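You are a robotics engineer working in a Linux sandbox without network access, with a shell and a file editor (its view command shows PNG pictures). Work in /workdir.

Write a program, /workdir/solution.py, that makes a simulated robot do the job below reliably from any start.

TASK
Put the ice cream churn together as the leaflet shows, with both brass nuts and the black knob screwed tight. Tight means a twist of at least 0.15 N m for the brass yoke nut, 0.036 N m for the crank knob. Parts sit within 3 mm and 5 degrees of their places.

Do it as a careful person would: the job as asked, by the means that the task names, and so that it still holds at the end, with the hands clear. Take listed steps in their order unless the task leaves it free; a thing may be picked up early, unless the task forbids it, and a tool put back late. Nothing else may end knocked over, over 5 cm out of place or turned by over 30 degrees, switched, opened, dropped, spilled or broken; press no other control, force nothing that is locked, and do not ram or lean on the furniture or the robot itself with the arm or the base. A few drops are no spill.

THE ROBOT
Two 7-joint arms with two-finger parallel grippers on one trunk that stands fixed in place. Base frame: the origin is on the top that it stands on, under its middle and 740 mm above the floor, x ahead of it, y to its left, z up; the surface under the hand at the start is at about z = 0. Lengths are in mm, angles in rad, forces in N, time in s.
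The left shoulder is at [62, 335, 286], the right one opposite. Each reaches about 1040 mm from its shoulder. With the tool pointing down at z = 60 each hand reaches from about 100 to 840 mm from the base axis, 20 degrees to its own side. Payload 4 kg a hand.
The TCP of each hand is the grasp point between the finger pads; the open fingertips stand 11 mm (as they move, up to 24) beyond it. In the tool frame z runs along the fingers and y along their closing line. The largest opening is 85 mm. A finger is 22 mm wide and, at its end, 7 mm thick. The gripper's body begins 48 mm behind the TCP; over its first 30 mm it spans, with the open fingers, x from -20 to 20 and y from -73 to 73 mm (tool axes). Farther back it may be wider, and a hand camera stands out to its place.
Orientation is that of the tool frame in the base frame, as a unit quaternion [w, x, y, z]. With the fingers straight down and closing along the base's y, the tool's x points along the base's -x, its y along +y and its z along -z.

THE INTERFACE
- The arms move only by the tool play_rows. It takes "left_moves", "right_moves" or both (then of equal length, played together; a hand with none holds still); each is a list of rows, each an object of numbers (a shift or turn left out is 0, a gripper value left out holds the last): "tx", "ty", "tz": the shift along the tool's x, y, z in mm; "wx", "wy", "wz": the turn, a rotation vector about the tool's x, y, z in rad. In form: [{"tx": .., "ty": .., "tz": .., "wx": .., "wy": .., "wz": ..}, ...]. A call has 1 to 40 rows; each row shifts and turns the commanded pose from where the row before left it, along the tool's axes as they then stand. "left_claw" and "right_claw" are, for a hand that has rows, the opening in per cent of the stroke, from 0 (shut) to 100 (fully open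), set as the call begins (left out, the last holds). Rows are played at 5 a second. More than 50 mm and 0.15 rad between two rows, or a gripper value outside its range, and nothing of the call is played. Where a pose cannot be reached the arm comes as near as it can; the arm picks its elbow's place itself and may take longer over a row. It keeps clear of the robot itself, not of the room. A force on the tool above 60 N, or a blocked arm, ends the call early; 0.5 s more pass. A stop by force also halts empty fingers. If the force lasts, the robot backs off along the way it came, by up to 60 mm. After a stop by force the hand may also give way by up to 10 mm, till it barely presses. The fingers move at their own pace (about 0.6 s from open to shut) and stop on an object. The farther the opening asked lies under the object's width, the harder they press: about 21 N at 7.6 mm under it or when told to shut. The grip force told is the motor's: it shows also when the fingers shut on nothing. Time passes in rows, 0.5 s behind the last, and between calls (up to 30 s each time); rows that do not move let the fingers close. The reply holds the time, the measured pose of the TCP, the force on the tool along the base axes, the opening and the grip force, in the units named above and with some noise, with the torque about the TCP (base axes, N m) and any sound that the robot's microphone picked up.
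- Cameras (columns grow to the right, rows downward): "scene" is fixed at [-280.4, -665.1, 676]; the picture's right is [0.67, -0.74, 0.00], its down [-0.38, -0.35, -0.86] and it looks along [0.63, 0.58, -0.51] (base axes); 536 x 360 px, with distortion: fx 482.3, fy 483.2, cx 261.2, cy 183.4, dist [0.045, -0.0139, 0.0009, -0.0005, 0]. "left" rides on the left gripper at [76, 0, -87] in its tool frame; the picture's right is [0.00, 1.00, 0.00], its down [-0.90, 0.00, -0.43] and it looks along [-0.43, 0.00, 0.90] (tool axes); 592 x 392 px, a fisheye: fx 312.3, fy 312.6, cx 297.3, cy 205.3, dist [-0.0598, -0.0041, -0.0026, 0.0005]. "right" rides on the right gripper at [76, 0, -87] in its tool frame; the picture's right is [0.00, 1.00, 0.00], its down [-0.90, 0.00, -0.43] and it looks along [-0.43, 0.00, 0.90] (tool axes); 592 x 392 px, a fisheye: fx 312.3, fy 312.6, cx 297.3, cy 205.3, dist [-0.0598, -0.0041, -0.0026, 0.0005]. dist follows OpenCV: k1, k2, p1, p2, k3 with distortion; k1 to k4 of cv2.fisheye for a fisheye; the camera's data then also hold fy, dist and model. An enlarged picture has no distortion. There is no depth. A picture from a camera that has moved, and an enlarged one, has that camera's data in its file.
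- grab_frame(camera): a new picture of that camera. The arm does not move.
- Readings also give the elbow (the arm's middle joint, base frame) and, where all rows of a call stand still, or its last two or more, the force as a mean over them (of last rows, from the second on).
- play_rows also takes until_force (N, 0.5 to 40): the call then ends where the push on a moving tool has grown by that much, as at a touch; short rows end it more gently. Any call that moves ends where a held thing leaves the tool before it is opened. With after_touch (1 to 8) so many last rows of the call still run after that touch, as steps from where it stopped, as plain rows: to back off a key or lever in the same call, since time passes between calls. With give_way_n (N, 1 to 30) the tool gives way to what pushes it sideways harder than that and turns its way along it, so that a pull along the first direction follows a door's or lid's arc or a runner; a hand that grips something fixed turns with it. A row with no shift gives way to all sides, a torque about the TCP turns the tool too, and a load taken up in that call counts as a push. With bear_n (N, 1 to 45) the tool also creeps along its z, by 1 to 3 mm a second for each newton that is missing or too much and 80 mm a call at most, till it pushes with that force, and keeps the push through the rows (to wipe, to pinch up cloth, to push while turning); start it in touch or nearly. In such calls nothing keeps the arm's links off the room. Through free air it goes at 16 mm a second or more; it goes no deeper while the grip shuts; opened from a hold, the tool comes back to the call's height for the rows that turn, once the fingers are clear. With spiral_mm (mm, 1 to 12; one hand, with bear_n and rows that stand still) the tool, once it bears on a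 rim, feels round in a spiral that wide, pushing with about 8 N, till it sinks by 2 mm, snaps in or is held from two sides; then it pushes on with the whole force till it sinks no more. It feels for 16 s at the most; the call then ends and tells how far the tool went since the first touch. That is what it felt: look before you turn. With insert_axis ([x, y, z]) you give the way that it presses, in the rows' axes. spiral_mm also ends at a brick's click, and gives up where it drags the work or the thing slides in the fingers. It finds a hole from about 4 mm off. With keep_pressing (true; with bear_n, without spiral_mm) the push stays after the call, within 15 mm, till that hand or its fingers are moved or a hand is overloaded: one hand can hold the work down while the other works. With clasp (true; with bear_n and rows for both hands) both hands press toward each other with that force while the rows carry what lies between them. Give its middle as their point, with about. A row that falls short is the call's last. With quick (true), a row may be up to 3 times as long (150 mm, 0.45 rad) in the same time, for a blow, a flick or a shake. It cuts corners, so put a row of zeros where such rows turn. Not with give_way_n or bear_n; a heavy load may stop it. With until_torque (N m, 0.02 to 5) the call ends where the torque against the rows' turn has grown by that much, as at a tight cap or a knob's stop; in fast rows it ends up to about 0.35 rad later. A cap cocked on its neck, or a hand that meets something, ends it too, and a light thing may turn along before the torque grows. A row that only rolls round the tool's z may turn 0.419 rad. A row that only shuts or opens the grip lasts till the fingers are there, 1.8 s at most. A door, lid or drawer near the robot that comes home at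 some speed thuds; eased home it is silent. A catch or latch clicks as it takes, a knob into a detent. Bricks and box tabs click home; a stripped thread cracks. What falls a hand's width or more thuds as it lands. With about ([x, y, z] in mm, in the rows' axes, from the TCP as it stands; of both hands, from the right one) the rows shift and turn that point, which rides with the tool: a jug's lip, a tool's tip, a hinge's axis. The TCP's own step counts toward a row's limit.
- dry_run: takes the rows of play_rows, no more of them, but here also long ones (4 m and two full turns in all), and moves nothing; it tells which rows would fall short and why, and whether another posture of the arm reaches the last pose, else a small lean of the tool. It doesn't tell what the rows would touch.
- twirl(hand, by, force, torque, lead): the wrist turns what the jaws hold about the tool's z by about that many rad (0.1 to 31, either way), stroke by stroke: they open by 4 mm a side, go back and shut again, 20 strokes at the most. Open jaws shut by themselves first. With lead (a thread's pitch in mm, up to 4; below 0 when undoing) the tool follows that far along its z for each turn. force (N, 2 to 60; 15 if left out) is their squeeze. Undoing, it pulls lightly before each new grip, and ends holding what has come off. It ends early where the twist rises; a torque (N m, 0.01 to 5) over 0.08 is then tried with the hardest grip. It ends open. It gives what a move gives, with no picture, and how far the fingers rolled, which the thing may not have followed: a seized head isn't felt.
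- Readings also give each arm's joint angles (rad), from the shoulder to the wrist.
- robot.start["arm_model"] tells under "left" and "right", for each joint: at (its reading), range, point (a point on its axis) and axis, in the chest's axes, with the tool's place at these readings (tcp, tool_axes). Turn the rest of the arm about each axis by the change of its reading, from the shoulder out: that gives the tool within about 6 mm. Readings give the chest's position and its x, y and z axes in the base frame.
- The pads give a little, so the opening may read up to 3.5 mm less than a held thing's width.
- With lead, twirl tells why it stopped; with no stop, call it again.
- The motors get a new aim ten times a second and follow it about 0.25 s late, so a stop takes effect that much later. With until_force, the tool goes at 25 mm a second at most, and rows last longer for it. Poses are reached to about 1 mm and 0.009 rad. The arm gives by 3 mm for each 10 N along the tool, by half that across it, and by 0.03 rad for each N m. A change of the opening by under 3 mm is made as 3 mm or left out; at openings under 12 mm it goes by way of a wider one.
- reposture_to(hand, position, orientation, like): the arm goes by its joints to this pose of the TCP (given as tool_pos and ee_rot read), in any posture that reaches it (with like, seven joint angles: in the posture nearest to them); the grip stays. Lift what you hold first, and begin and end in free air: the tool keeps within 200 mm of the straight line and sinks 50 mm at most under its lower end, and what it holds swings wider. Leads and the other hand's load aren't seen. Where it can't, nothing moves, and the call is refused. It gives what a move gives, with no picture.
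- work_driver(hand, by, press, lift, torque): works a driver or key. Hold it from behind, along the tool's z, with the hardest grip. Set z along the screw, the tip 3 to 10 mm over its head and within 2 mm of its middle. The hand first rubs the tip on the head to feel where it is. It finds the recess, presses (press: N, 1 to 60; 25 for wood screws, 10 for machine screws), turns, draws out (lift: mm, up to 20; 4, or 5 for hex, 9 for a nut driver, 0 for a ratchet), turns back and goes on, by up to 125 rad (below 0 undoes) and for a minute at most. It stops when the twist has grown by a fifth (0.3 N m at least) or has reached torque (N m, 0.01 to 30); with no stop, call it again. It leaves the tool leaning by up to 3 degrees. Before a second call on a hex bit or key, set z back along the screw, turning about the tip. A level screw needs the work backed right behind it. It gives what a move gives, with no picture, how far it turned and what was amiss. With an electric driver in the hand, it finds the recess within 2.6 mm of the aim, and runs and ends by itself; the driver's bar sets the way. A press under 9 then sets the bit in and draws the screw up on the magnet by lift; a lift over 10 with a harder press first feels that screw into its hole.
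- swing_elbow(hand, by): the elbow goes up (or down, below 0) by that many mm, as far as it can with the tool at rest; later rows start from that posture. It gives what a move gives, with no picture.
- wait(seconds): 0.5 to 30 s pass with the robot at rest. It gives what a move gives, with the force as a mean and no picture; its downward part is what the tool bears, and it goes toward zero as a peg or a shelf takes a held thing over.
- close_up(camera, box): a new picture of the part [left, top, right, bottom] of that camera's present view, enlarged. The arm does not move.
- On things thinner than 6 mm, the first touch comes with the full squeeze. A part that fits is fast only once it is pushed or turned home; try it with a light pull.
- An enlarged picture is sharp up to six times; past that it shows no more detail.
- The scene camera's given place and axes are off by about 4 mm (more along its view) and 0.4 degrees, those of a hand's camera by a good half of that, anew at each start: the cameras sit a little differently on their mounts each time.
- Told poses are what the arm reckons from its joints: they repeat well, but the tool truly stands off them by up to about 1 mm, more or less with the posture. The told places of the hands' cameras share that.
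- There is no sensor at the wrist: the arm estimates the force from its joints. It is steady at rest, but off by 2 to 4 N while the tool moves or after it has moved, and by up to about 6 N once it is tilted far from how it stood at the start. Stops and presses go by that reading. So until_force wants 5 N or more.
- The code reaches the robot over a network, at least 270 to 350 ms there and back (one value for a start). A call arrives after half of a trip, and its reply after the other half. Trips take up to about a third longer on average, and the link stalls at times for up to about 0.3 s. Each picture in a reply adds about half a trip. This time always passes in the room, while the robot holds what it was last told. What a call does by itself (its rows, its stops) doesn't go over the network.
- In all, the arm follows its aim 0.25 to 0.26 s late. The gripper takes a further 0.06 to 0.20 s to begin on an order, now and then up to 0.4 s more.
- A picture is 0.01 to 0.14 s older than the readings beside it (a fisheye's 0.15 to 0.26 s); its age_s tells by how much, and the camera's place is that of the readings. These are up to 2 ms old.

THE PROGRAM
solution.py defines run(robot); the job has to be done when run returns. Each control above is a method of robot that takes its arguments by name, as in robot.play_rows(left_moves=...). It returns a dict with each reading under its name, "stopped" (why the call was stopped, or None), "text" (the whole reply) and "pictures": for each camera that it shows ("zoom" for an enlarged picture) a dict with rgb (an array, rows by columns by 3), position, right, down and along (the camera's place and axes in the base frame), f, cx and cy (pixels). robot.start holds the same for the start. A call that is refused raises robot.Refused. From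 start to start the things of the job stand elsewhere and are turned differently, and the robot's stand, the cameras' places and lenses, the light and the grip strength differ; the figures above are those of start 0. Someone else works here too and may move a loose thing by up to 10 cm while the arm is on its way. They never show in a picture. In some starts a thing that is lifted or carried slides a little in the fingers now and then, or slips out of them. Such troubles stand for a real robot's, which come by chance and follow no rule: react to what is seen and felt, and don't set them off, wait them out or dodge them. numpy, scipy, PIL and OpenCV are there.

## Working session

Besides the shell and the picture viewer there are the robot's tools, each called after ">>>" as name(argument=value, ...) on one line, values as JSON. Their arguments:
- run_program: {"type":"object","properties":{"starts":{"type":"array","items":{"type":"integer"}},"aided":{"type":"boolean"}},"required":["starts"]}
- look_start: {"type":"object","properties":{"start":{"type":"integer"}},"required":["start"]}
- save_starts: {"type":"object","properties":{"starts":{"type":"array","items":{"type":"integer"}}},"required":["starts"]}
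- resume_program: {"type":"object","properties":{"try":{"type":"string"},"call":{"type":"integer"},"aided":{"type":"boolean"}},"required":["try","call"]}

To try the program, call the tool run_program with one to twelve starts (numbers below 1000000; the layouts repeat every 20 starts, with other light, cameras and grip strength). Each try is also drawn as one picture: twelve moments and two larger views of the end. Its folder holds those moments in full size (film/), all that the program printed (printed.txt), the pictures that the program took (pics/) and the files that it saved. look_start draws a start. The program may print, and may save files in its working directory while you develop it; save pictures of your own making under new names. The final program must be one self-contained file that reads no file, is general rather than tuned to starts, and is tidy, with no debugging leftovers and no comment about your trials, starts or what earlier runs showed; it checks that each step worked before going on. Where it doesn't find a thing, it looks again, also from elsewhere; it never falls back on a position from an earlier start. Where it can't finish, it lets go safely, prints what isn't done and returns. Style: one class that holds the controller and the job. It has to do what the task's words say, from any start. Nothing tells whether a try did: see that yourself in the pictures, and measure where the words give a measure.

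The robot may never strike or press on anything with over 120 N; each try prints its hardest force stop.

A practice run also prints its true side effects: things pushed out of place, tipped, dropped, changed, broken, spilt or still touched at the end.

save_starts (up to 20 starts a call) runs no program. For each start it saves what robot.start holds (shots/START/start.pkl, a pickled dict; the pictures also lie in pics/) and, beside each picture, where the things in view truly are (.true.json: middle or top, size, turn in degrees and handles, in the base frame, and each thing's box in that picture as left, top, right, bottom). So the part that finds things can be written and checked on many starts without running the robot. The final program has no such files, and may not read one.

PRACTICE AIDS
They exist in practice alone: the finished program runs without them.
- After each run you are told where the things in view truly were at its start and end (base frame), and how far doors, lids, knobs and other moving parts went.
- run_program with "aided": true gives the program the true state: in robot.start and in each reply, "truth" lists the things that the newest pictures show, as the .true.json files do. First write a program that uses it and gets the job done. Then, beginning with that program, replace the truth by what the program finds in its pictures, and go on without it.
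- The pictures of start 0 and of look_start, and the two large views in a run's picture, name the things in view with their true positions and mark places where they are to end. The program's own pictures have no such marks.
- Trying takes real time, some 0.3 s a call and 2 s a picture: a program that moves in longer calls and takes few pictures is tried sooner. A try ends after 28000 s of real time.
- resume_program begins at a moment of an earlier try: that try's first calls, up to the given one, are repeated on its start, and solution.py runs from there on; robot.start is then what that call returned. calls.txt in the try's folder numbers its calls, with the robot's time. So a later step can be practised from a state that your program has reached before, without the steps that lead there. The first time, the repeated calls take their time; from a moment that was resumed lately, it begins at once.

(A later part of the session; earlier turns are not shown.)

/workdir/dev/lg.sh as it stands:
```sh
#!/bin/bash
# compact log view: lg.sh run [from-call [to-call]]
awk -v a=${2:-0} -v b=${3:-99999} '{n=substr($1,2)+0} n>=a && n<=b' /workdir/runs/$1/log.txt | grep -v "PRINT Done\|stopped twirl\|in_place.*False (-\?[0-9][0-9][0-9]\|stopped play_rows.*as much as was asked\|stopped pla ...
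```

View /workdir/tmp/a.png

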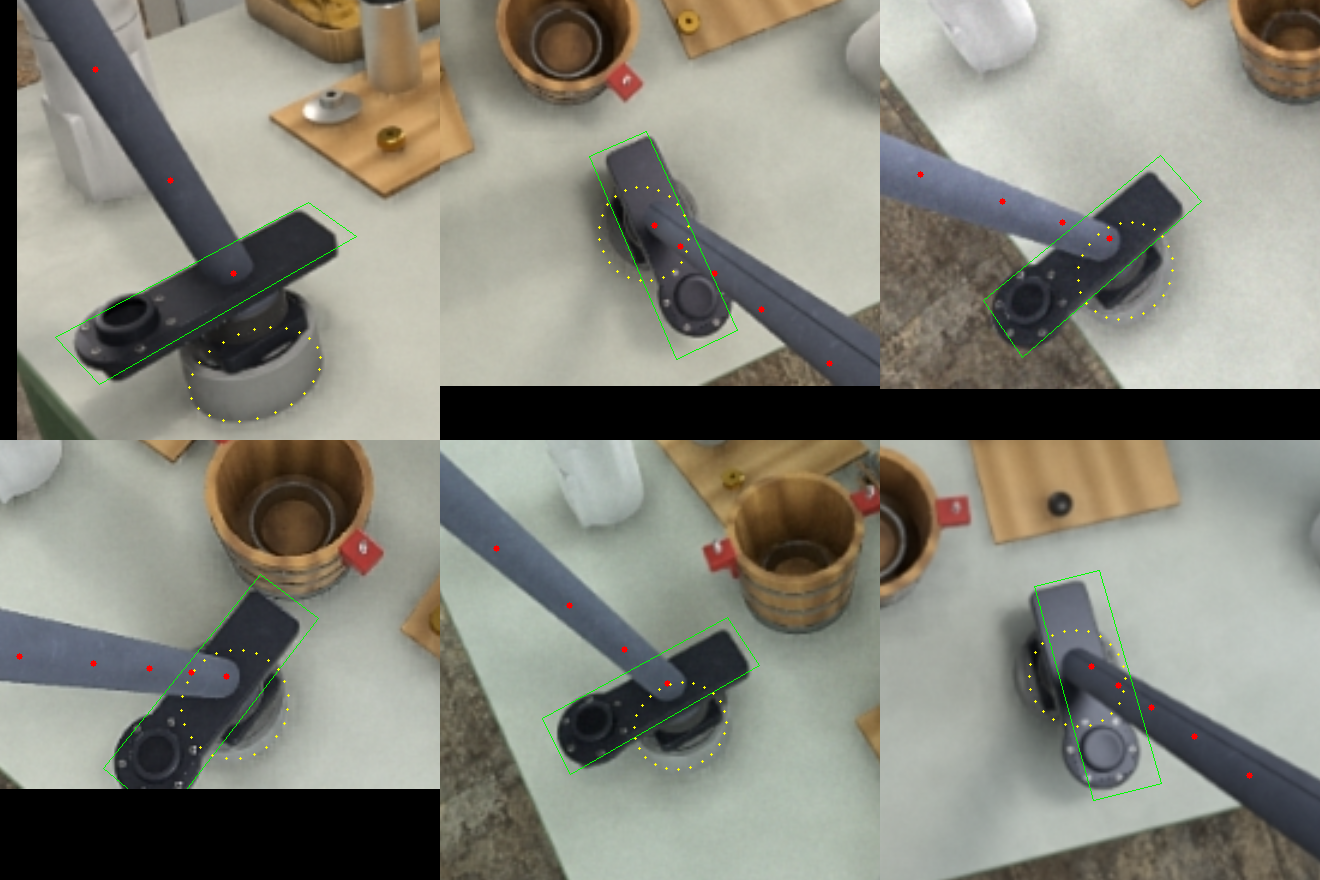

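```bash
cd /workdir; for r in 025_start2 025_start4 025_start5 026_start7 027_start0 027_start13 027_start1 027_start17; do echo $r $(grep -c " dry " runs/$r/log.txt) "swings:" $(grep -c "swing ->" runs/$r/log.txt) refused $(grep -c REFUSED runs/$r/log.txt); grep " dry " runs/$r/log.txt | grep -o "joint [0-9, ]* at its end\|meet the robot's body\|out of reach\|other arm" | sort | uniq -c | sort -rn | tr '\n' ';'; echo; done; W=200 dev/lg.sh 027_start0 | grep -v " dry \|search\|twirl" | sed -n 4,200p
```

```text
025_start2 9 swings: 4 refused 1
      3 joint 3, 7 at its end;      2 joint 6, 7 at its end;      2 joint 5, 7 at its end;      1 meet the robot's body;      1 joint 7 at its end;
025_start4 8 swings: 5 refused 2
      3 joint 6, 7 at its end;      3 joint 5, 7 at its end;      2 meet the robot's body;
025_start5 4 swings: 2 refused 0
      3 joint 6, 7 at its end;      1 joint 3, 7 at its end;
026_start7 6 swings: 2 refused 1
      5 joint 6, 7 at its end;      1 meet the robot's body;
027_start0 8 swings: 3 refused 1
      4 joint 6, 7 at its end;      2 meet the robot's body;      1 joint 1, 7 at its end;      1 joint 1 at its end;
027_start13 14 swings: 2 refused 1
      8 joint 3, 7 at its end;      3 joint 1, 6 at its end;      1 joint 6, 7 at its end;      1 joint 3, 6 at its end;      1 joint 1, 3, 6 at its end;
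027_start1 1 swings: 0 refused 0
      1 joint 6, 7 at its end;
027_start17 2 swings: 1 refused 0
      2 joint 6, 7 at its end;
[40 61s]    reposture_to 
[41 61s]   swing -> True
[73 100s]  take_stock -> gone ['pail', 'leaflet']
[116 172s]  take_stock -> gone ['leaflet', 'basket', 'first board', 'second board', 'yoke', 'can', 'dasher', 'cover', 'crank', 'knob', 'first nut', 'second nut']
[116 172s] STEP 2 mount ('can',)
[116 172s] locate can
[137 233s]  measure -> can (333.1,259.7,9.0 l0.1 h-0) 0.70 err[0.1 0.7 0. ] t0 y179.0
[137 233s]  contrast 0.361
[137 233s]  contrast 0.523
[137 233s]  contrast 0.461
[137 233s] pick can
[140 241s]  reach left (333.0,259.6,147.3 l179.9 h-86) pitch 0 direct True open 74 w 58
[145 248s] pick -> True w 57.6 ag 0.80
[145 248s] insert can
[149 259s]  reach left (293.9,-41.7,267.3 l180.0 h-80)
[156 267s]  sight_seat -> (294.1,-42.2,14.0 l0.0 h21) [294.1 -42.2  14. ] [('0.81', '(294.1,-42.2,0.2 l0.1 h21)')]
[158 268s]  look_in_hand -> change 1.0 score 0.81 first 0.81 (293.0,-41.9,164.8 l0.5 h6) err[ 0.9 -0.4  0.8] t0 y-175.0 w 57.6
[161 279s]  let_go can (294.2,-42.9,14.7 l0.3 h6) F [-1.6, -1.0, 0.5]
[163 282s] locate can
[182 310s]  measure -> can (294.1,-41.9,14.3 l0.0 h3) 0.77 err[1.1 0.1 0.3] t0 y-175.0
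[182 310s] in_place -> can True (0.2,0.0,14.3 l0.0 h-18)
[182 310s] STEP 3 mount ('dasher',)
[182 310s] locate dasher
[201 342s]  measure -> dasher (355.6,164.5,9.0 l0.1 h71) 0.53 err[ 0.5  0.4 -0.5] t0 y-110.0
[201 342s] pick dasher
[204 349s]  reach left (355.4,164.3,188.9 l179.9 h-86) pitch 0 direct True open 25 w 8.9
[209 355s] pick -> True w 8.8 ag 0.53
[209 355s] insert dasher
[213 364s]  reach left (294.1,-42.0,308.8 l180.0 h-78)
[220 371s]  sight_seat -> (293.9,-41.9,18.0 l0.0 h4) [293.9 -41.9  18. ] [('0.83', '(293.9,-41.9,14.1 l0.0 h4)')]
[222 372s]  look_in_hand -> change 0.8 score 0.53 first 0.53 (293.9,-40.8,164.6 l0.2 h78) err[0.8 0.1 1.1] t0 y-102.0 w 8.8
[225 384s]  let_go dasher (293.6,-43.3,19.1 l0.4 h79) F [0.9, -2.6, 0.6]
[227 387s] locate dasher
[246 414s]  measure -> dasher (293.1,-42.4,18.5 l0.0 h84) 0.51 err[ 1.1 -0.4  0. ] t0 y-101.0
[246 414s] in_place -> dasher True (-0.9,-0.1,18.5 l0.0 h63)
[246 414s] STEP 4 mount ('cover',)
[246 414s] locate cover
[264 443s]  measure -> cover (249.0,254.2,9.0 l0.0 h0) 0.59 err[-0.   0.2  0. ] t0 y-36.0
[264 443s] in_place -> cover False (65.4,292.5,9.0 l0.0 h-21)
[264 443s] pick cover
[270 465s]  reach right (249.0,254.2,81.5 l180.0 h-26) pitch 0 direct True open 40 w 24
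[275 471s] pick -> True w 23.6 ag 0.86
[275 471s] insert cover
[279 479s]  reach right (293.9,-41.9,240.5 l180.0 h-23)
[286 487s]  sight_seat -> (293.9,-41.8,116.0 l0.0 h3) [292.9 -42.4 183.9] [('0.74', '(293.9,-41.6,14.6 l0.1 h3)'), ('0.56', '(293.5,-42.1,18.9 l0.2 h79)')]
[288 489s]  look_in_hand -> change 1.1 score 0.86 first 0.85 (292.9,-42.0,201.8 l0.2 h4) err[-0.1 -0.1  0.8] t0 y-33.0 w 23.6
[291 497s]  let_go cover (294.2,-42.0,116.0 l0.3 h3) F [-0.4, 0.2, 1.0]
[293 500s] locate cover
[312 526s]  measure -> cover (294.0,-41.9,116.5 l0.0 h4) 0.69 err[1.  0.1 0.5] t0 y-35.0
[312 526s] in_place -> cover True (0.1,-0.3,116.5 l0.0 h-17)
[312 526s] STEP 5 mount ('yoke',)
[312 526s] locate yoke
[330 555s]  measure -> yoke (396.0,-362.8,5.7 l3.2 h142) 0.70 err[ 0.7 -0.5  0.2] t3 y142.0
[330 555s] in_place -> yoke False (-18.1,-336.5,5.7 l3.2 h121)
[330 555s] pick yoke
[333 566s]  reach right (399.0,-365.3,75.7 l176.8 h-38) pitch 0 direct True open 66 w 49.5
[338 573s] pick -> True w 49.2 ag 0.78
[338 573s] insert yoke
[342 583s]  reach right (293.8,-41.7,219.1 l180.0 h21)
[349 590s]  sight_seat -> (293.5,-41.6,124.0 l0.0 h21) [292.5 -42.3 183.3] [('0.80', '(293.5,-41.6,-0.1 l0.0 h21)'), ('0.49', '(293.0,-42.5,18.3 l0.2 h76)')]
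[351 592s]  look_in_hand -> change 1.5 score 0.75 first 0.73 (294.8,-43.0,184.2 l0.6 h-159) err[0.6 0.  0.7] t0 y-159.0 w 49.2
[354 599s]  let_go yoke (293.4,-41.6,125.1 l0.4 h-160) F [-0.5, -1.1, -2.8]
[356 602s] locate yoke
[375 623s]  measure -> yoke (293.8,-41.1,124.5 l0.0 h-160) 0.69 err[ 0.8 -0.1 -0. ] t0 y-159.0
[375 623s] in_place -> yoke True (0.3,0.3,124.5 l0.0 h180)
[375 623s] STEP 6 tighten ('first nut',)
[375 623s] locate first nut
[393 647s]  measure -> first nut (250.8,-183.5,9.0 l0.0 h1) 0.59 err[ 0.8  0.5 -0.5] t0 y35.0
[393 647s] in_place -> first nut False (-91.4,-117.1,9.0 l0.0 h-20)
[393 647s] pick first nut
[399 671s]  reach left (250.7,-183.5,69.3 l180.0 h-72) pitch 0 direct True open 43 w 27.2
[404 678s] pick -> True w 25.9 ag 0.72
[404 678s] insert first nut
[408 687s]  reach left (212.2,-72.9,189.3 l180.0 h-157)
[415 694s]  sight_seat -> (211.3,-73.9,136.0 l0.0 h21) [211.3 -73.9 136. ] [('0.62', '(211.3,-73.9,0.4 l0.0 h0)')]
[417 696s]  look_in_hand -> change 1.1 score 0.70 first 0.70 (211.8,-72.5,163.3 l0.6 h-84) err[-0.3 -0.5  0.8] t0 y-50.0 w 25.9
[420 702s]  let_go first nut (210.9,-74.2,136.7 l0.1 h-84) F [-0.8, -3.1, 1.5]
[422 705s] locate first nut
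[441 734s]  measure -> first nut (211.3,-73.9,136.2 l0.0 h-84) 0.60 err[ 0.2 -0.9 -0.3] t0 y-50.0
[441 734s] in_place -> first nut True (-88.5,-0.2,136.2 l0.0 h-105)
[441 734s] tighten_nut first nut
[441 734s]  spin_down first nut 52
[446 739s]    REFUSED reposture_to it found no way there; nothing moved
[446 739s]   swing -> False
[451 752s]    reposture_to 
[452 752s]   swing -> True
[454 757s]   reach left (211.2,-73.9,182.6 l180.0 h-150)
[502 931s]  reach left (211.2,-73.9,159.0 l180.0 h-144)
[510 968s] locate first nut
[529 990s]  measure -> first nut (210.8,-73.8,130.5 l0.0 h-85) 0.63 err[-0.2 -0.8  1. ] t0 y-77.0
[529 990s] in_place -> first nut True (-88.4,-0.1,130.5 l0.0 h-106)
[529 990s] STEP 7 tighten ('second nut',)
[529 990s] locate second nut
[547 1014s]  measure -> second nut (252.3,159.8,9.0 l0.0 h1) 0.67 err[ 0.3 -0.2 -0.5] t0 y9.0
[547 1014s] in_place -> second nut False (34.2,203.0,9.0 l0.0 h-20)
[547 1014s] pick second nut
[550 1025s]  reach left (252.3,159.8,69.3 l180.0 h-92) pitch 0 direct True open 43 w 27.2
[555 1032s] pick -> True w 26.4 ag 0.64
[555 1032s] insert second nut
[559 1043s]  reach left (375.5,-10.3,189.3 l180.0 h-162)
[566 1050s]  sight_seat -> (375.3,-10.9,136.0 l0.0 h21) [375.3 -10.9 136. ] [('0.64', '(375.3,-10.9,0.4 l0.0 h0)')]
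[568 1052s]  look_in_hand -> change 1.0 score 0.71 first 0.70 (374.5,-10.9,164.1 l0.1 h-69) err[0.4 0.1 0.6] t0 y-61.0 w 26.4
[571 1058s]  let_go second nut (375.7,-11.1,136.5 l0.1 h-69) F [2.0, -1.6, 0.8]
[573 1061s] locate second nut
[592 1082s]  measure -> second nut (375.5,-10.9,136.4 l0.0 h-69) 0.60 err[ 0.5  0.1 -0.1] t0 y-60.0
[592 1082s] in_place -> second nut True (88.2,-0.1,136.4 l0.0 h-90)
[592 1082s] tighten_nut second nut
[592 1082s]  spin_down second nut 52
[595 1089s]   reach left (375.5,-10.9,182.8 l180.0 h-120)
[643 1264s]  reach left (375.5,-10.9,158.8 l180.0 h-144)
[663 1350s]  reach left (375.5,-10.9,158.8 l180.0 h-144)
[679 1440s]  spin_down second nut 14
[683 1447s]   reach left (375.5,-10.9,177.1 l180.0 h-150)
[699 1500s]  reach left (375.5,-10.9,158.6 l180.0 h-144)
[707 1552s] locate second nut
[726 1574s]  measure -> second nut (377.7,-9.2,130.7 l0.0 h-69) 0.63 err[ 0.7 -0.2  1.2] t0 y-98.0
[726 1574s] in_place -> second nut True (88.1,0.0,130.7 l0.0 h-90)
[726 1574s] STEP 8 tighten ('first nut',)
[726 1574s] locate first nut
[744 1598s]  measure -> first nut (213.0,-72.4,130.5 l0.0 h-85) 0.66 err[ 0.  -0.4  1. ] t0 y-77.0
[744 1598s] in_place -> first nut True (-88.5,0.1,130.5 l0.0 h-107)
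[744 1598s] tighten_nut first nut
[747 1607s]  reach left (213.0,-72.4,158.5 l180.0 h-144)
[753 1636s] locate first nut
[772 1658s]  measure -> first nut (212.8,-72.4,130.3 l0.0 h-86) 0.64 err[ 0.8 -0.4  0.8] t0 y-78.0
[772 1658s] in_place -> first nut True (-88.5,-0.0,130.3 l0.0 h-107)
[772 1658s] STEP 9 mount ('crank',)
[772 1658s] locate crank
[793 1695s]  measure -> crank (425.3,-200.3,12.4 l84.4 h-89) 0.66 err[ 0.9 -0.3  0.1] t85 y-88.0
[793 1695s] in_place -> crank False (63.9,-195.8,12.4 l84.4 h-110)
[793 1695s] pick crank
[796 1712s]  reach right (447.5,-255.9,62.2 l174.4 h-179) pitch -90 direct False open 36 w 20
[801 1719s] pick -> False w 20.8 ag 0.56
[801 1719s] set_down
[805 1734s]  reach right (462.5,-428.9,52.8 l180.0 h175)
[807 1735s]  look_in_hand -> change 0.9 score 0.62 first 0.62 (440.5,-369.9,40.4 l90.4 h-94) err[ 0.3 -0.7 -0.1] t91 y-95.0 w 20.8
[810 1741s]  let_go crank (441.3,-371.1,15.1 l89.7 h-95) F [0.7, 0.9, 1.2]
[812 1744s] locate crank
[831 1770s]  measure -> crank (440.9,-370.5,13.1 l84.7 h-95) 0.74 err[0.3 0.3 0.3] t85 y-95.0
[831 1770s] in_place -> crank False (17.3,-360.2,13.1 l84.7 h-116)
[831 1770s] pick crank
[834 1783s]  reach right (484.3,-430.8,59.4 l155.3 h-6) pitch 60 direct False open 36 w 20
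[839 1790s] pick -> False w 20.4 ag 0.74
[839 1790s] set_down
[843 1806s]  reach right (475.1,-428.0,60.7 l120.0 h54)
[845 1808s]  look_in_hand -> change 1.4 score 0.70 first 0.69 (436.4,-384.6,25.6 l0.4 h-31) err[ 0.  -0.7  0.4] t1 y-31.0 w 20.4
[848 1813s]  let_go crank (436.7,-386.1,0.7 l0.2 h-30) F [0.1, -1.6, 0.4]
[850 1816s] locate crank
[869 1842s]  measure -> crank (437.2,-385.6,0.0 l0.0 h-30) 0.69 err[0.9 0.7 0. ] t0 y-30.0
[869 1842s] in_place -> crank False (8.4,-373.0,0.0 l0.0 h-51)
[869 1842s] pick crank
[872 1855s]  reach right (437.2,-385.7,60.4 l180.0 h-30) pitch 0 direct True open 40 w 23.6
[877 1861s] pick -> True w 24.0 ag 0.57
[877 1861s] insert crank
[881 1870s]  reach right (292.5,-42.3,228.4 l180.0 h-14)
[888 1878s]  sight_seat -> (294.7,-40.7,159.0 l0.0 h79) [294.7 -40.7 159. ] [('0.69', '(294.9,-40.6,18.8 l0.1 h79)')]
[890 1880s]  look_in_hand -> change 0.5 score 0.60 first 0.57 (292.7,-43.0,203.5 l0.3 h-14) err[ 0.3 -0.5  0.5] t0 y-14.0 w 24.0
[893 1886s]  let_go crank (295.0,-40.3,158.9 l0.2 h-11) F [0.8, 0.0, 0.1]
[895 1890s] locate crank
[914 1911s]  measure -> crank (294.6,-39.9,161.3 l5.0 h-12) 0.69 err[ 0.1 -0.4 -0.1] t5 y-11.0
[914 1911s] in_place -> crank True (-0.4,0.5,161.3 l5.0 h-32)
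[914 1911s] STEP 10 tighten ('knob',)
[914 1911s] locate knob
[932 1936s]  measure -> knob (237.8,-263.7,9.0 l0.0 h-3) 0.68 err[ 0.8  0.3 -0.5] t0 y-94.0
[932 1936s] pick knob
[935 1948s]  reach right (248.0,-256.6,76.0 l165.0 h-145) pitch 15 direct True open 42 w 25.6
[940 1954s] pick -> True w 25.6 ag 0.72
[940 1954s] insert knob
[944 1962s]  reach right (297.3,-38.4,236.2 l165.0 h-138)
[951 1969s]  sight_seat -> (295.3,-40.4,175.3 l0.0 h76) [295.3 -40.4 175.3] [('0.42', '(295.5,-40.1,18.3 l0.2 h76)')]
[953 1971s]  look_in_hand -> change 1.8 score 0.67 first 0.66 (294.2,-42.1,204.8 l0.6 h3) err[ 0.1 -0.1  1.3] t0 y-88.0 w 25.6
[956 1977s]  let_go knob (294.8,-40.4,175.9 l0.3 h0) F [1.7, -0.4, 2.1]
[958 1980s] locate knob
[976 2001s]  measure -> knob (295.1,-40.8,175.7 l0.0 h3) 0.76 err[0.1 0.2 0.2] t0 y-90.0
[976 2001s] in_place -> knob True (-0.2,-0.4,175.7 l0.0 h-17)
[976 2001s] tighten_knob
[981 2017s]  reach right (345.0,-127.3,207.4 l115.0 h-60)
[985 2027s]  reach left (295.1,-40.8,210.8 l180.0 h30)
[986 2089s]  TRUTH moved ice cream crank [323.0, -46.0, 180.0] -> [318.0, -57.0, 180.0] tilt 4
[996 2254s] locate knob
[1015 2277s]  measure -> knob (295.7,-39.8,171.9 l0.0 h0) 0.74 err[0.7 0.2 0.4] t0 y-2.0
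[1015 2277s] in_place -> knob True (0.6,0.3,171.9 l0.0 h-20)
[1015 2277s] STEP 11 set_crank ()
[1015 2277s] set_crank
[1015 2277s]  locate crank
[1033 2301s]   measure -> crank (295.7,-39.8,159.1 l0.1 h-37) 0.66 err[ 0.5 -0.3  0.1] t0 y-37.0
[1036 2308s]  reach right (295.7,-39.8,208.9 l180.0 h-90)
[1038 2311s]  TRUTH moved ice cream crank [317.0, -56.0, 180.0] -> [305.0, -65.0, 180.0] tilt 0
[1040 2313s]  locate crank
[1058 2339s]   measure -> crank (295.8,-39.4,159.5 l0.1 h-70) 0.67 err[ 0.3 -0.1  0.5] t0 y-69.0
[1058 2339s] STEP 12 clear_hands ()
[1058 2339s] clear_hands
[1061 2347s] PRINT The churn is put together.
```

```bash
cd /workdir; W=330 dev/lg.sh 027_start0 500 760 | grep "twirl\|reach\|spin" | sed -e 's/twirl: //; s/The fingers rolled/rolled/' | cut -c1-250; grep -c "" runs/027_start0/calls.txt; cat runs/027_start0/printed.txt | tail -5
```

```text
[502 931s]  reach left (211.2,-73.9,159.0 l180.0 h-144)
[503 937s]  twirl fingers rolled: 0.506 | strokes: 1
[505 951s]  twirl fingers rolled: 0.035 | strokes: 2 | stopped: the twist at the wrist rose to the torque asked for
[507 964s]  twirl fingers rolled: 0.035 | strokes: 2 | stopped: the twist at the wrist rose to the torque asked for
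[550 1025s]  reach left (252.3,159.8,69.3 l180.0 h-92) pitch 0 direct True open 43 w 27.2
[559 1043s]  reach left (375.5,-10.3,189.3 l180.0 h-162)
[592 1082s]  spin_down second nut 52
[595 1089s]   reach left (375.5,-10.9,182.8 l180.0 h-120)
[643 1264s]  reach left (375.5,-10.9,158.8 l180.0 h-144)
[644 1276s]  twirl fingers rolled: 0.192 | strokes: 2 | stopped: the twist at the wrist rose to the torque asked for
[646 1291s]  twirl fingers rolled: 0.506 | strokes: 2
[648 1299s]  twirl fingers rolled: 0.506 | strokes: 1
[650 1314s]  twirl fingers rolled: 0.506 | strokes: 2
[652 1323s]  twirl fingers rolled: 0.506 | strokes: 1
[654 1331s]  twirl fingers rolled: 0.506 | strokes: 1
[656 1339s]  twirl fingers rolled: 0.506 | strokes: 1
[663 1350s]  reach left (375.5,-10.9,158.8 l180.0 h-144)
[664 1357s]  twirl fingers rolled: 0.506 | strokes: 1
[666 1372s]  twirl fingers rolled: 0.506 | strokes: 2
[668 1388s]  twirl fingers rolled: 0.506 | strokes: 2
[670 1396s]  twirl fingers rolled: 0.506 | strokes: 1
[672 1412s]  twirl fingers rolled: 0.506 | strokes: 2
[674 1420s]  twirl fingers rolled: 0.506 | strokes: 1
[676 1436s]  twirl fingers rolled: 0.506 | strokes: 2
[679 1440s]  spin_down second nut 14
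[683 1447s]   reach left (375.5,-10.9,177.1 l180.0 h-150)
[699 1500s]  reach left (375.5,-10.9,158.6 l180.0 h-144)
[700 1514s]  twirl fingers rolled: 0.506 | strokes: 2
[702 1536s]  twirl fingers rolled: 0.297 | strokes: 2 | stopped: the twist at the wrist rose to the torque asked for
[704 1549s]  twirl fingers rolled: 0.0 | strokes: 2 | stopped: the twist at the wrist rose to the torque asked for
[747 1607s]  reach left (213.0,-72.4,158.5 l180.0 h-144)
[748 1619s]  twirl fingers rolled: 0.192 | strokes: 2 | stopped: the twist at the wrist rose to the torque asked for
[750 1632s]  twirl fingers rolled: 0.175 | strokes: 2 | stopped: the twist at the wrist rose to the torque asked for
1060
The churn is put together.
calls 1061 clock 2347.4 real 2600
```

```bash
cd /workdir; W=200 dev/lg.sh 027_start13 | grep -v " dry \|twirl\|in_place\|contrast\|locate " | sed -n 5,75p
```

```text
[67 100s]   search leaflet (426.2,55.4,0.3 l0.1 h-0) 0.74 err[ 0.8 -4.2 -0.7] t0 y-90.0
[67 100s]  take_stock -> gone ['pail', 'leaflet']
[110 181s]   search leaflet (426.9,56.9,0.8 l0.1 h0) 0.79 err[ 1.5 -1.8 -0.2] t0 y-90.0
[110 181s]   search basket (380.4,541.2,-0.1 l0.1 h-0) 0.69 err[ 0.4  4.3 31.9] t0 y0.0
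[110 181s]   search first board (261.8,299.5,-0.9 l0.2 h2) 0.96 
[110 181s]   search second board (260.9,-167.2,-0.3 l0.0 h6) 0.88 
[110 181s]   search yoke (314.0,-262.0,5.9 l3.2 h100) 0.92 err[-0.9 -1.   0.3] t3 y-80.0
[110 181s]   search can (307.9,294.8,11.0 l0.2 h-2) 1.06 err[0.1 0.9 2. ] t0 y36.0
[110 181s]   search dasher (369.3,178.3,25.9 l89.9 h-160) 0.89 err[-1.1 -0.1  1. ] t90 y-176.0
[110 181s]   search cover (192.6,363.1,10.8 l0.6 h-0) 1.09 err[0.5 1.1 1.8] t0 y-169.0
[110 181s]   search crank (312.6,-74.1,8.5 l0.5 h-2) 0.94 err[-0.2 -0.  -0.3] t0 y-2.0
[110 181s]   search knob (186.1,-161.0,9.4 l2.0 h0) 0.97 err[-1.5  0.2 -0.1] t0 y39.0
[110 181s]   search first nut (242.4,-94.4,10.6 l2.0 h-0) 0.86 err[-1.3 -0.4  1.1] t0 y116.0
[110 181s]   search second nut (203.6,289.3,7.7 l0.4 h-0) 0.85 err[-1.3  1.3 -1.8] t0 y86.0
[110 181s]  take_stock -> gone ['leaflet', 'basket', 'first board', 'second board', 'yoke', 'can', 'dasher', 'cover', 'crank', 'knob', 'first nut', 'second nut']
[110 181s] STEP 2 mount ('can',)
[131 244s]  measure -> can (306.7,294.7,9.0 l0.1 h-1) 0.74 err[-1.2  0.7  0. ] t0 y36.0
[131 244s] pick can
[134 253s]  reach left (306.9,294.7,147.3 l179.9 h-97) pitch 0 direct True open 74 w 58
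[139 260s] pick -> True w 58.0 ag 0.82
[139 260s] insert can
[143 269s]  reach left (272.7,48.5,267.3 l180.0 h-102)
[150 277s]  sight_seat -> (272.8,49.5,14.0 l0.0 h8) [272.8  49.5  14. ] [('0.83', '(272.8,49.5,0.3 l0.0 h8)')]
[152 278s]  look_in_hand -> change 0.9 score 0.83 first 0.83 (273.3,48.1,163.5 l0.5 h-7) err[-1.2  0.1  0.5] t0 y30.0 w 58.0
[155 289s]  let_go can (272.3,49.8,15.1 l0.1 h-7) F [-1.7, -1.7, 2.3]
[176 321s]  measure -> can (272.0,50.1,14.5 l0.0 h-5) 0.84 err[-1.   1.2  0.5] t0 y31.0
[176 321s] STEP 3 mount ('dasher',)
[195 344s]  measure -> dasher (368.8,178.2,24.6 l89.5 h-119) 0.57 err[-1.7 -0.1  0.4] t90 y-176.0
[195 344s] pick dasher
[198 359s]  reach left (370.0,164.8,68.4 l164.5 h-86) pitch 105 direct False open 65 w 49.3
[203 366s] pick -> False w 49.7 ag 0.69
[203 366s] set_down
[207 380s]  reach left (351.6,309.8,68.5 l165.0 h-150)
[209 382s]  look_in_hand -> change 2.0 score 0.70 first 0.69 (370.0,320.9,58.5 l90.6 h94) err[-1.1  0.  -0.3] t91 y121.0 w 49.7
[212 388s]  let_go dasher (371.8,321.4,34.2 l90.2 h39) F [-0.9, -1.9, 2.0]
[233 423s]  measure -> dasher (371.5,322.1,33.7 l89.9 h147) 0.67 err[-1.9  0.8 -0.2] t90 y120.0
[233 423s] pick dasher
[238 430s]   REFUSED reposture_to it found no way there; nothing moved
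[238 430s]  swing -> False
[241 448s]  reach right (315.1,289.3,65.8 l135.1 h30) pitch -45 direct False open 65 w 49.3
[246 455s] pick -> False w 49.7 ag 0.62
[246 455s] set_down
[253 459s]  stopped play_rows stopped in row 5 (right hand): the held thing left the tool; 
[254 460s]  !! set_down the dasher slipped out of the fingers
[254 460s] PRINT Setback: the dasher slipped out of the fingers.
[254 460s]  survey
[318 546s]   search dasher (373.8,337.8,30.8 l90.1 h-59) 0.71 err[-1.3  0.   2.7] t90 y121.0
[318 546s]  take_stock -> gone ['dasher']
[336 589s]  measure -> dasher (372.8,337.6,27.8 l89.8 h-60) 0.52 err[-2.3 -0.2  0. ] t90 y121.0
[336 589s] pick dasher
[342 614s]  reach right (315.5,303.8,61.2 l135.2 h30) pitch -45 direct False open 53 w 37.4
[347 620s] pick -> False w 37.3 ag 0.57
[347 620s] set_down
[358 645s]  reach right (462.2,-288.2,66.8 l135.0 h-75)
[360 646s]  look_in_hand -> change 1.7 score 0.64 first 0.64 (460.1,-279.1,23.5 l0.1 h150) err[ 0.1  0.  -0. ] t0 y60.0 w 37.3
[363 653s]  let_go dasher (459.7,-280.1,0.6 l0.1 h150) F [0.1, -2.7, 2.8]
[384 686s]  measure -> dasher (459.4,-280.6,0.0 l0.0 h151) 0.55 err[-0.5 -0.6 -0.5] t0 y61.0
[384 686s] pick dasher
[387 693s]  reach right (459.6,-280.6,179.9 l180.0 h-89) pitch 0 direct True open 25 w 8.9
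[392 700s] pick -> True w 8.8 ag 0.58
[392 700s] insert dasher
[396 711s]  reach right (272.1,50.2,308.8 l180.0 h-94)
[403 719s]  sight_seat -> (272.1,49.1,18.0 l0.0 h-5) [272.1  49.1  18. ] [('0.82', '(272.2,48.8,14.7 l0.2 h-5)')]
[405 720s]  look_in_hand -> change 1.5 score 0.53 first 0.52 (272.0,48.7,164.8 l0.6 h145) err[-0.7  0.6  0.3] t0 y55.0 w 8.8
[408 733s]  let_go dasher (271.8,47.7,18.5 l0.2 h145) F [0.9, 0.9, 0.2]
[429 764s]  measure -> dasher (271.7,47.7,18.1 l0.0 h141) 0.46 err[-0.3 -0.3 -0.4] t0 y55.0
[429 764s] STEP 4 mount ('cover',)
[438 779s]  reach NO PLAN
[450 791s]  measure -> cover (190.2,362.3,9.0 l0.0 h-1) 0.73 err[-1.8  0.3  0. ] t0 y-169.0
[450 791s] pick cover
[454 805s]  reach left (216.3,363.0,78.2 l150.0 h-178) pitch 30 direct True open 40 w 24
```

```bash
cd /workdir; W=200 dev/lg.sh 027_start17 | grep -v " dry \|twirl\|in_place\|contrast\|locate " | sed -n '5,22p;70,100p'; cat dev/det2.py; ls runs/027_start17/pics | head -30
```

```text
[67 94s]   search leaflet (526.5,115.2,0.7 l0.1 h-0) 0.74 err[ 2.9  8.7 -0.1] t0 y-91.0
[67 94s]  take_stock -> gone ['pail', 'leaflet']
[110 164s]   search leaflet (528.3,104.8,-0.5 l0.1 h-0) 0.78 err[ 4.5 -2.  -1.2] t0 y-91.0
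[110 164s]   search basket (479.7,590.9,-0.5 l0.0 h0) 0.66 err[-0.3  3.9 31.5] t0 y0.0
[110 164s]   search first board (355.5,-124.1,-0.9 l0.1 h0) 1.01 
[110 164s]   search second board (354.6,345.2,-0.7 l0.0 h0) 0.90 
[110 164s]   search yoke (443.3,-206.9,6.2 l3.0 h146) 1.06 err[0.1 0.6 0.7] t3 y-34.0
[110 164s]   search can (453.0,416.0,9.7 l0.5 h-2) 0.96 err[-0.3  0.6  0.7] t0 y-55.0
[110 164s]   search dasher (411.5,312.4,11.1 l0.1 h84) 0.64 err[-0.5  0.5  1.6] t0 y84.0
[110 164s]   search cover (334.5,415.1,10.0 l0.4 h0) 1.13 err[-0.5  0.2  1. ] t0 y-179.0
[110 164s]   search crank (439.3,-74.5,15.3 l13.2 h-13) 0.96 err[ 0.1  0.6 -0.4] t13 y-13.0
[110 164s]   search knob (383.0,64.0,16.2 l96.0 h124) 0.82 err[0.3 1.5 1.7] t100 y48.0
[110 164s]   search first nut (276.7,-99.7,8.7 l3.0 h0) 1.07 err[-0.   0.7 -0.8] t0 y-45.0
[110 164s]   search second nut (445.1,-71.8,1.3 l13.1 h-3) 0.80 err[166.5  27.1  -8.4] t0 y-45.0
[110 164s]  take_stock -> gone ['leaflet', 'basket', 'first board', 'second board', 'yoke', 'can', 'dasher', 'cover', 'crank', 'knob', 'first nut', 'second nut']
[110 164s] STEP 2 mount ('can',)
[131 225s]  measure -> can (452.3,415.2,9.0 l0.0 h-1) 0.79 err[-0.7  0.2  0. ] t0 y-55.0
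[131 225s] pick can
[401 656s]  reach left (392.0,124.0,189.3 l180.0 h-5)
[408 663s]  sight_seat -> (392.2,123.5,136.0 l0.0 h173) [392.2 123.5 136. ] [('0.61', '(392.2,123.5,0.6 l0.0 h-0)')]
[410 665s]  look_in_hand -> change 0.9 score 0.71 first 0.71 (391.5,123.6,165.3 l0.3 h82) err[-0.5 -0.4  0.8] t0 y38.0 w 26.0
[413 671s]  let_go first nut (392.2,123.3,137.0 l0.1 h83) F [0.6, -2.3, -0.4]
[434 699s]  measure -> first nut (392.0,123.6,136.8 l0.0 h82) 0.66 err[-1.  -0.4  0.3] t0 y39.0
[434 699s] tighten_nut first nut
[434 699s]  spin_down first nut 52
[439 715s]    reposture_to 
[440 715s]   swing -> True
[442 720s]   reach left (392.0,123.6,183.2 l180.0 h-120)
[490 893s]  reach left (392.0,123.6,158.7 l180.0 h-172)
[517 959s]  measure -> first nut (392.7,123.4,130.8 l0.0 h82) 0.64 err[-0.3 -0.6  1.3] t0 y9.0
[517 959s] STEP 7 tighten ('second nut',)
[517 959s] PRINT Setback: the hands cannot get a view of the second nut.
[517 959s] PRINT Setback: the hands cannot get a view of the second nut.
[517 959s] PRINT Setback: the hands cannot get a view of the second nut.
[517 959s] PRINT Setback: the hands cannot get a view of the second nut.
[517 959s] PRINT Setback: the hands cannot get a view of the second nut.
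[517 959s] STEP 8 clear_hands ()
[517 959s] clear_hands
[520 969s] PRINT Not done: screw on the second nut; screw on the first nut; mount the crank; screw on the knob; set the crank across the yoke.
__name__='x'; exec(open('/workdir/dev/det1.py').read())
for s in sys.argv[1].split(','):
    vs,tr=survey(int(s)); t0=time.time(); vol=edge_volume(vs); th=catalogue(); out=[]
    for n,t in th.items():
        others=[(o.body,o.pose,.5) for m,o in th.items() if o.pose is not None and not (m in BOARDS and n not in BOARDS)]
        t.pose,sc=search(vol,vs,t,others); k=n.split()[-1]
        if t.pose is None: out.append(k+' NONE'); continue
        c=apply(t.pose,t.body.centre); e=min([norm(c-x['centre']) for x in tr if NM[k] in x['name']]+[99])
        out.append(f"{k} {sc:.2f}"+(f" L{lean(t.pose)/DEG:.0f}" if lean(t.pose)>.09 else '')+(f" E{e:.0f}" if e>2.5 else ''))
    print(s,'%.0fs'%(time.time()-t0),'; '.join(out)); pickle.dump({n:t.pose for n,t in th.items()},open(f'tmp/poses{s}.pkl','wb'))
000_left.json
000_left.png
000_right.json
000_right.png
000_scene.json
000_scene.png
010_zoom.json
010_zoom.png
017_zoom.json
017_zoom.png
023_zoom.json
023_zoom.png
029_zoom.json
029_zoom.png
035_zoom.json
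035_zoom.png
041_zoom.json
041_zoom.png
046_zoom.json
046_zoom.png
057_zoom.json
057_zoom.png
063_zoom.json
063_zoom.png
069_zoom.json
069_zoom.png
075_zoom.json
075_zoom.png
081_zoom.json
081_zoom.png
```

```bash
cd /workdir; grep -h "search.*nut\|search knob" runs/02[5-7]*/log.txt | sed -e 's/^\[[^]]*\] *//' | cut -c1-110 | sort | uniq | head -60; python3 - <<'E'
import cv2,numpy as np
ims=[cv2.imread(f'/workdir/runs/027_start17/pics/{n:03d}_zoom.png')[::-1,::-1] for n in (23,29,35,41,46,57,63)] 
ims=[cv2.resize(i,(420,420)) for i in ims]+[np.zeros((420,420,3),np.uint8)]
cv2.imwrite('/workdir/tmp/a.png',np.vstack([np.hstack(ims[:4]),np.hstack(ims[4:])]))
E
```

```text
search first nut (182.6,-132.0,9.3 l2.5 h0) 0.95 err[-1.7  1.8 -0.2] ttilt0 tyaw-19.0
search first nut (217.8,-83.4,8.5 l0.7 h0) 0.92 err[-0.2  0.5 -1. ] ttilt0 tyaw-35.0
search first nut (239.2,-100.6,7.6 l0.9 h-1) 0.93 err[-0.9  1.3 -1.9] ttilt0 tyaw-4.0
search first nut (242.4,-94.4,10.6 l2.0 h-0) 0.86 err[-1.3 -0.4  1.1] ttilt0 tyaw116.0
search first nut (251.2,-183.6,9.1 l3.4 h0) 0.93 err[ 0.8  0.7 -0.4] ttilt0 tyaw35.0
search first nut (276.7,-99.7,8.7 l3.0 h0) 1.07 err[-0.   0.7 -0.8] ttilt0 tyaw-45.0
search first nut (280.7,-152.1,8.9 l2.9 h-0) 1.01 err[-0.2  0.5 -0.6] ttilt0 tyaw168.0
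search first nut (289.8,-45.3,9.6 l1.4 h0) 0.95 err[-1.   1.5  0.1] ttilt0 tyaw-111.0
search first nut (364.3,-76.9,8.6 l3.8 h0) 0.93 err[-0.2  0.8 -0.9] ttilt0 tyaw53.0
search first nut (373.5,-184.4,7.7 l9.2 h-0) 0.89 err[-1.8 -1.2 -1.9] ttilt0 tyaw-131.0
search knob (161.2,-122.6,7.5 l2.2 h2) 0.93 err[-1.3  1.2 -2.1] ttilt0 tyaw28.0
search knob (186.1,-161.0,9.4 l2.0 h0) 0.97 err[-1.5  0.2 -0.1] ttilt0 tyaw39.0
search knob (221.3,-222.7,8.9 l2.1 h2) 0.90 err[-0.6  0.8 -0.6] ttilt0 tyaw79.0
search knob (236.6,-264.0,8.0 l3.3 h-0) 1.05 err[ 0.5  0.1 -1.6] ttilt0 tyaw-94.0
search knob (266.0,-86.2,7.7 l2.7 h1) 1.06 err[-0.3 -0.1 -1.8] ttilt0 tyaw55.0
search knob (279.7,-107.4,9.8 l0.6 h-0) 1.18 err[-0.4  0.7  0.3] ttilt0 tyaw-88.0
search knob (309.4,-52.5,7.2 l1.3 h-0) 1.07 err[-0.3  0.4 -2.3] ttilt0 tyaw107.0
search knob (311.6,-91.1,7.0 l1.5 h-3) 1.04 err[-1.5  0.3 -2.5] ttilt0 tyaw-7.0
search knob (362.2,-21.7,29.8 l177.5 h-180) 0.94 err[ 0.4 -0.1  0.3] ttilt180 tyaw-165.0
search knob (379.0,-251.5,6.7 l7.3 h2) 1.19 err[ 0.4  0.2 -2.9] ttilt0 tyaw0.0
search knob (383.0,64.0,16.2 l96.0 h124) 0.82 err[0.3 1.5 1.7] ttilt100 tyaw48.0
search second nut (172.4,301.2,5.7 l2.9 h-1) 0.79 err[ 0.8  1.  -3.8] ttilt0 tyaw-83.0
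search second nut (203.6,289.3,7.7 l0.4 h-0) 0.85 err[-1.3  1.3 -1.8] ttilt0 tyaw86.0
search second nut (224.1,261.0,9.0 l3.5 h-0) 0.80 err[ 0.5 -0.3 -0.6] ttilt0 tyaw-107.0
search second nut (241.5,163.7,9.7 l3.5 h0) 0.84 err[-0.2  1.3  0.2] ttilt0 tyaw6.0
search second nut (252.7,160.9,10.9 l2.1 h1) 0.82 err[1.  0.8 1.4] ttilt0 tyaw9.0
search second nut (266.9,255.9,10.9 l4.8 h-0) 0.74 err[-0.4 -0.1  1.4] ttilt0 tyaw-139.0
search second nut (270.2,236.6,7.7 l1.7 h0) 0.89 err[ 2.   0.7 -1.8] ttilt0 tyaw159.0
search second nut (294.2,255.6,8.9 l2.6 h-1) 0.92 err[ 0.4  1.3 -0.6] ttilt0 tyaw-10.0
search second nut (338.2,276.2,9.5 l3.1 h-0) 0.93 err[ 0.8  0.1 -0. ] ttilt0 tyaw129.0
search second nut (445.1,-71.8,1.3 l13.1 h-3) 0.80 err[166.5  27.1  -8.4] ttilt0 tyaw-45.0
```

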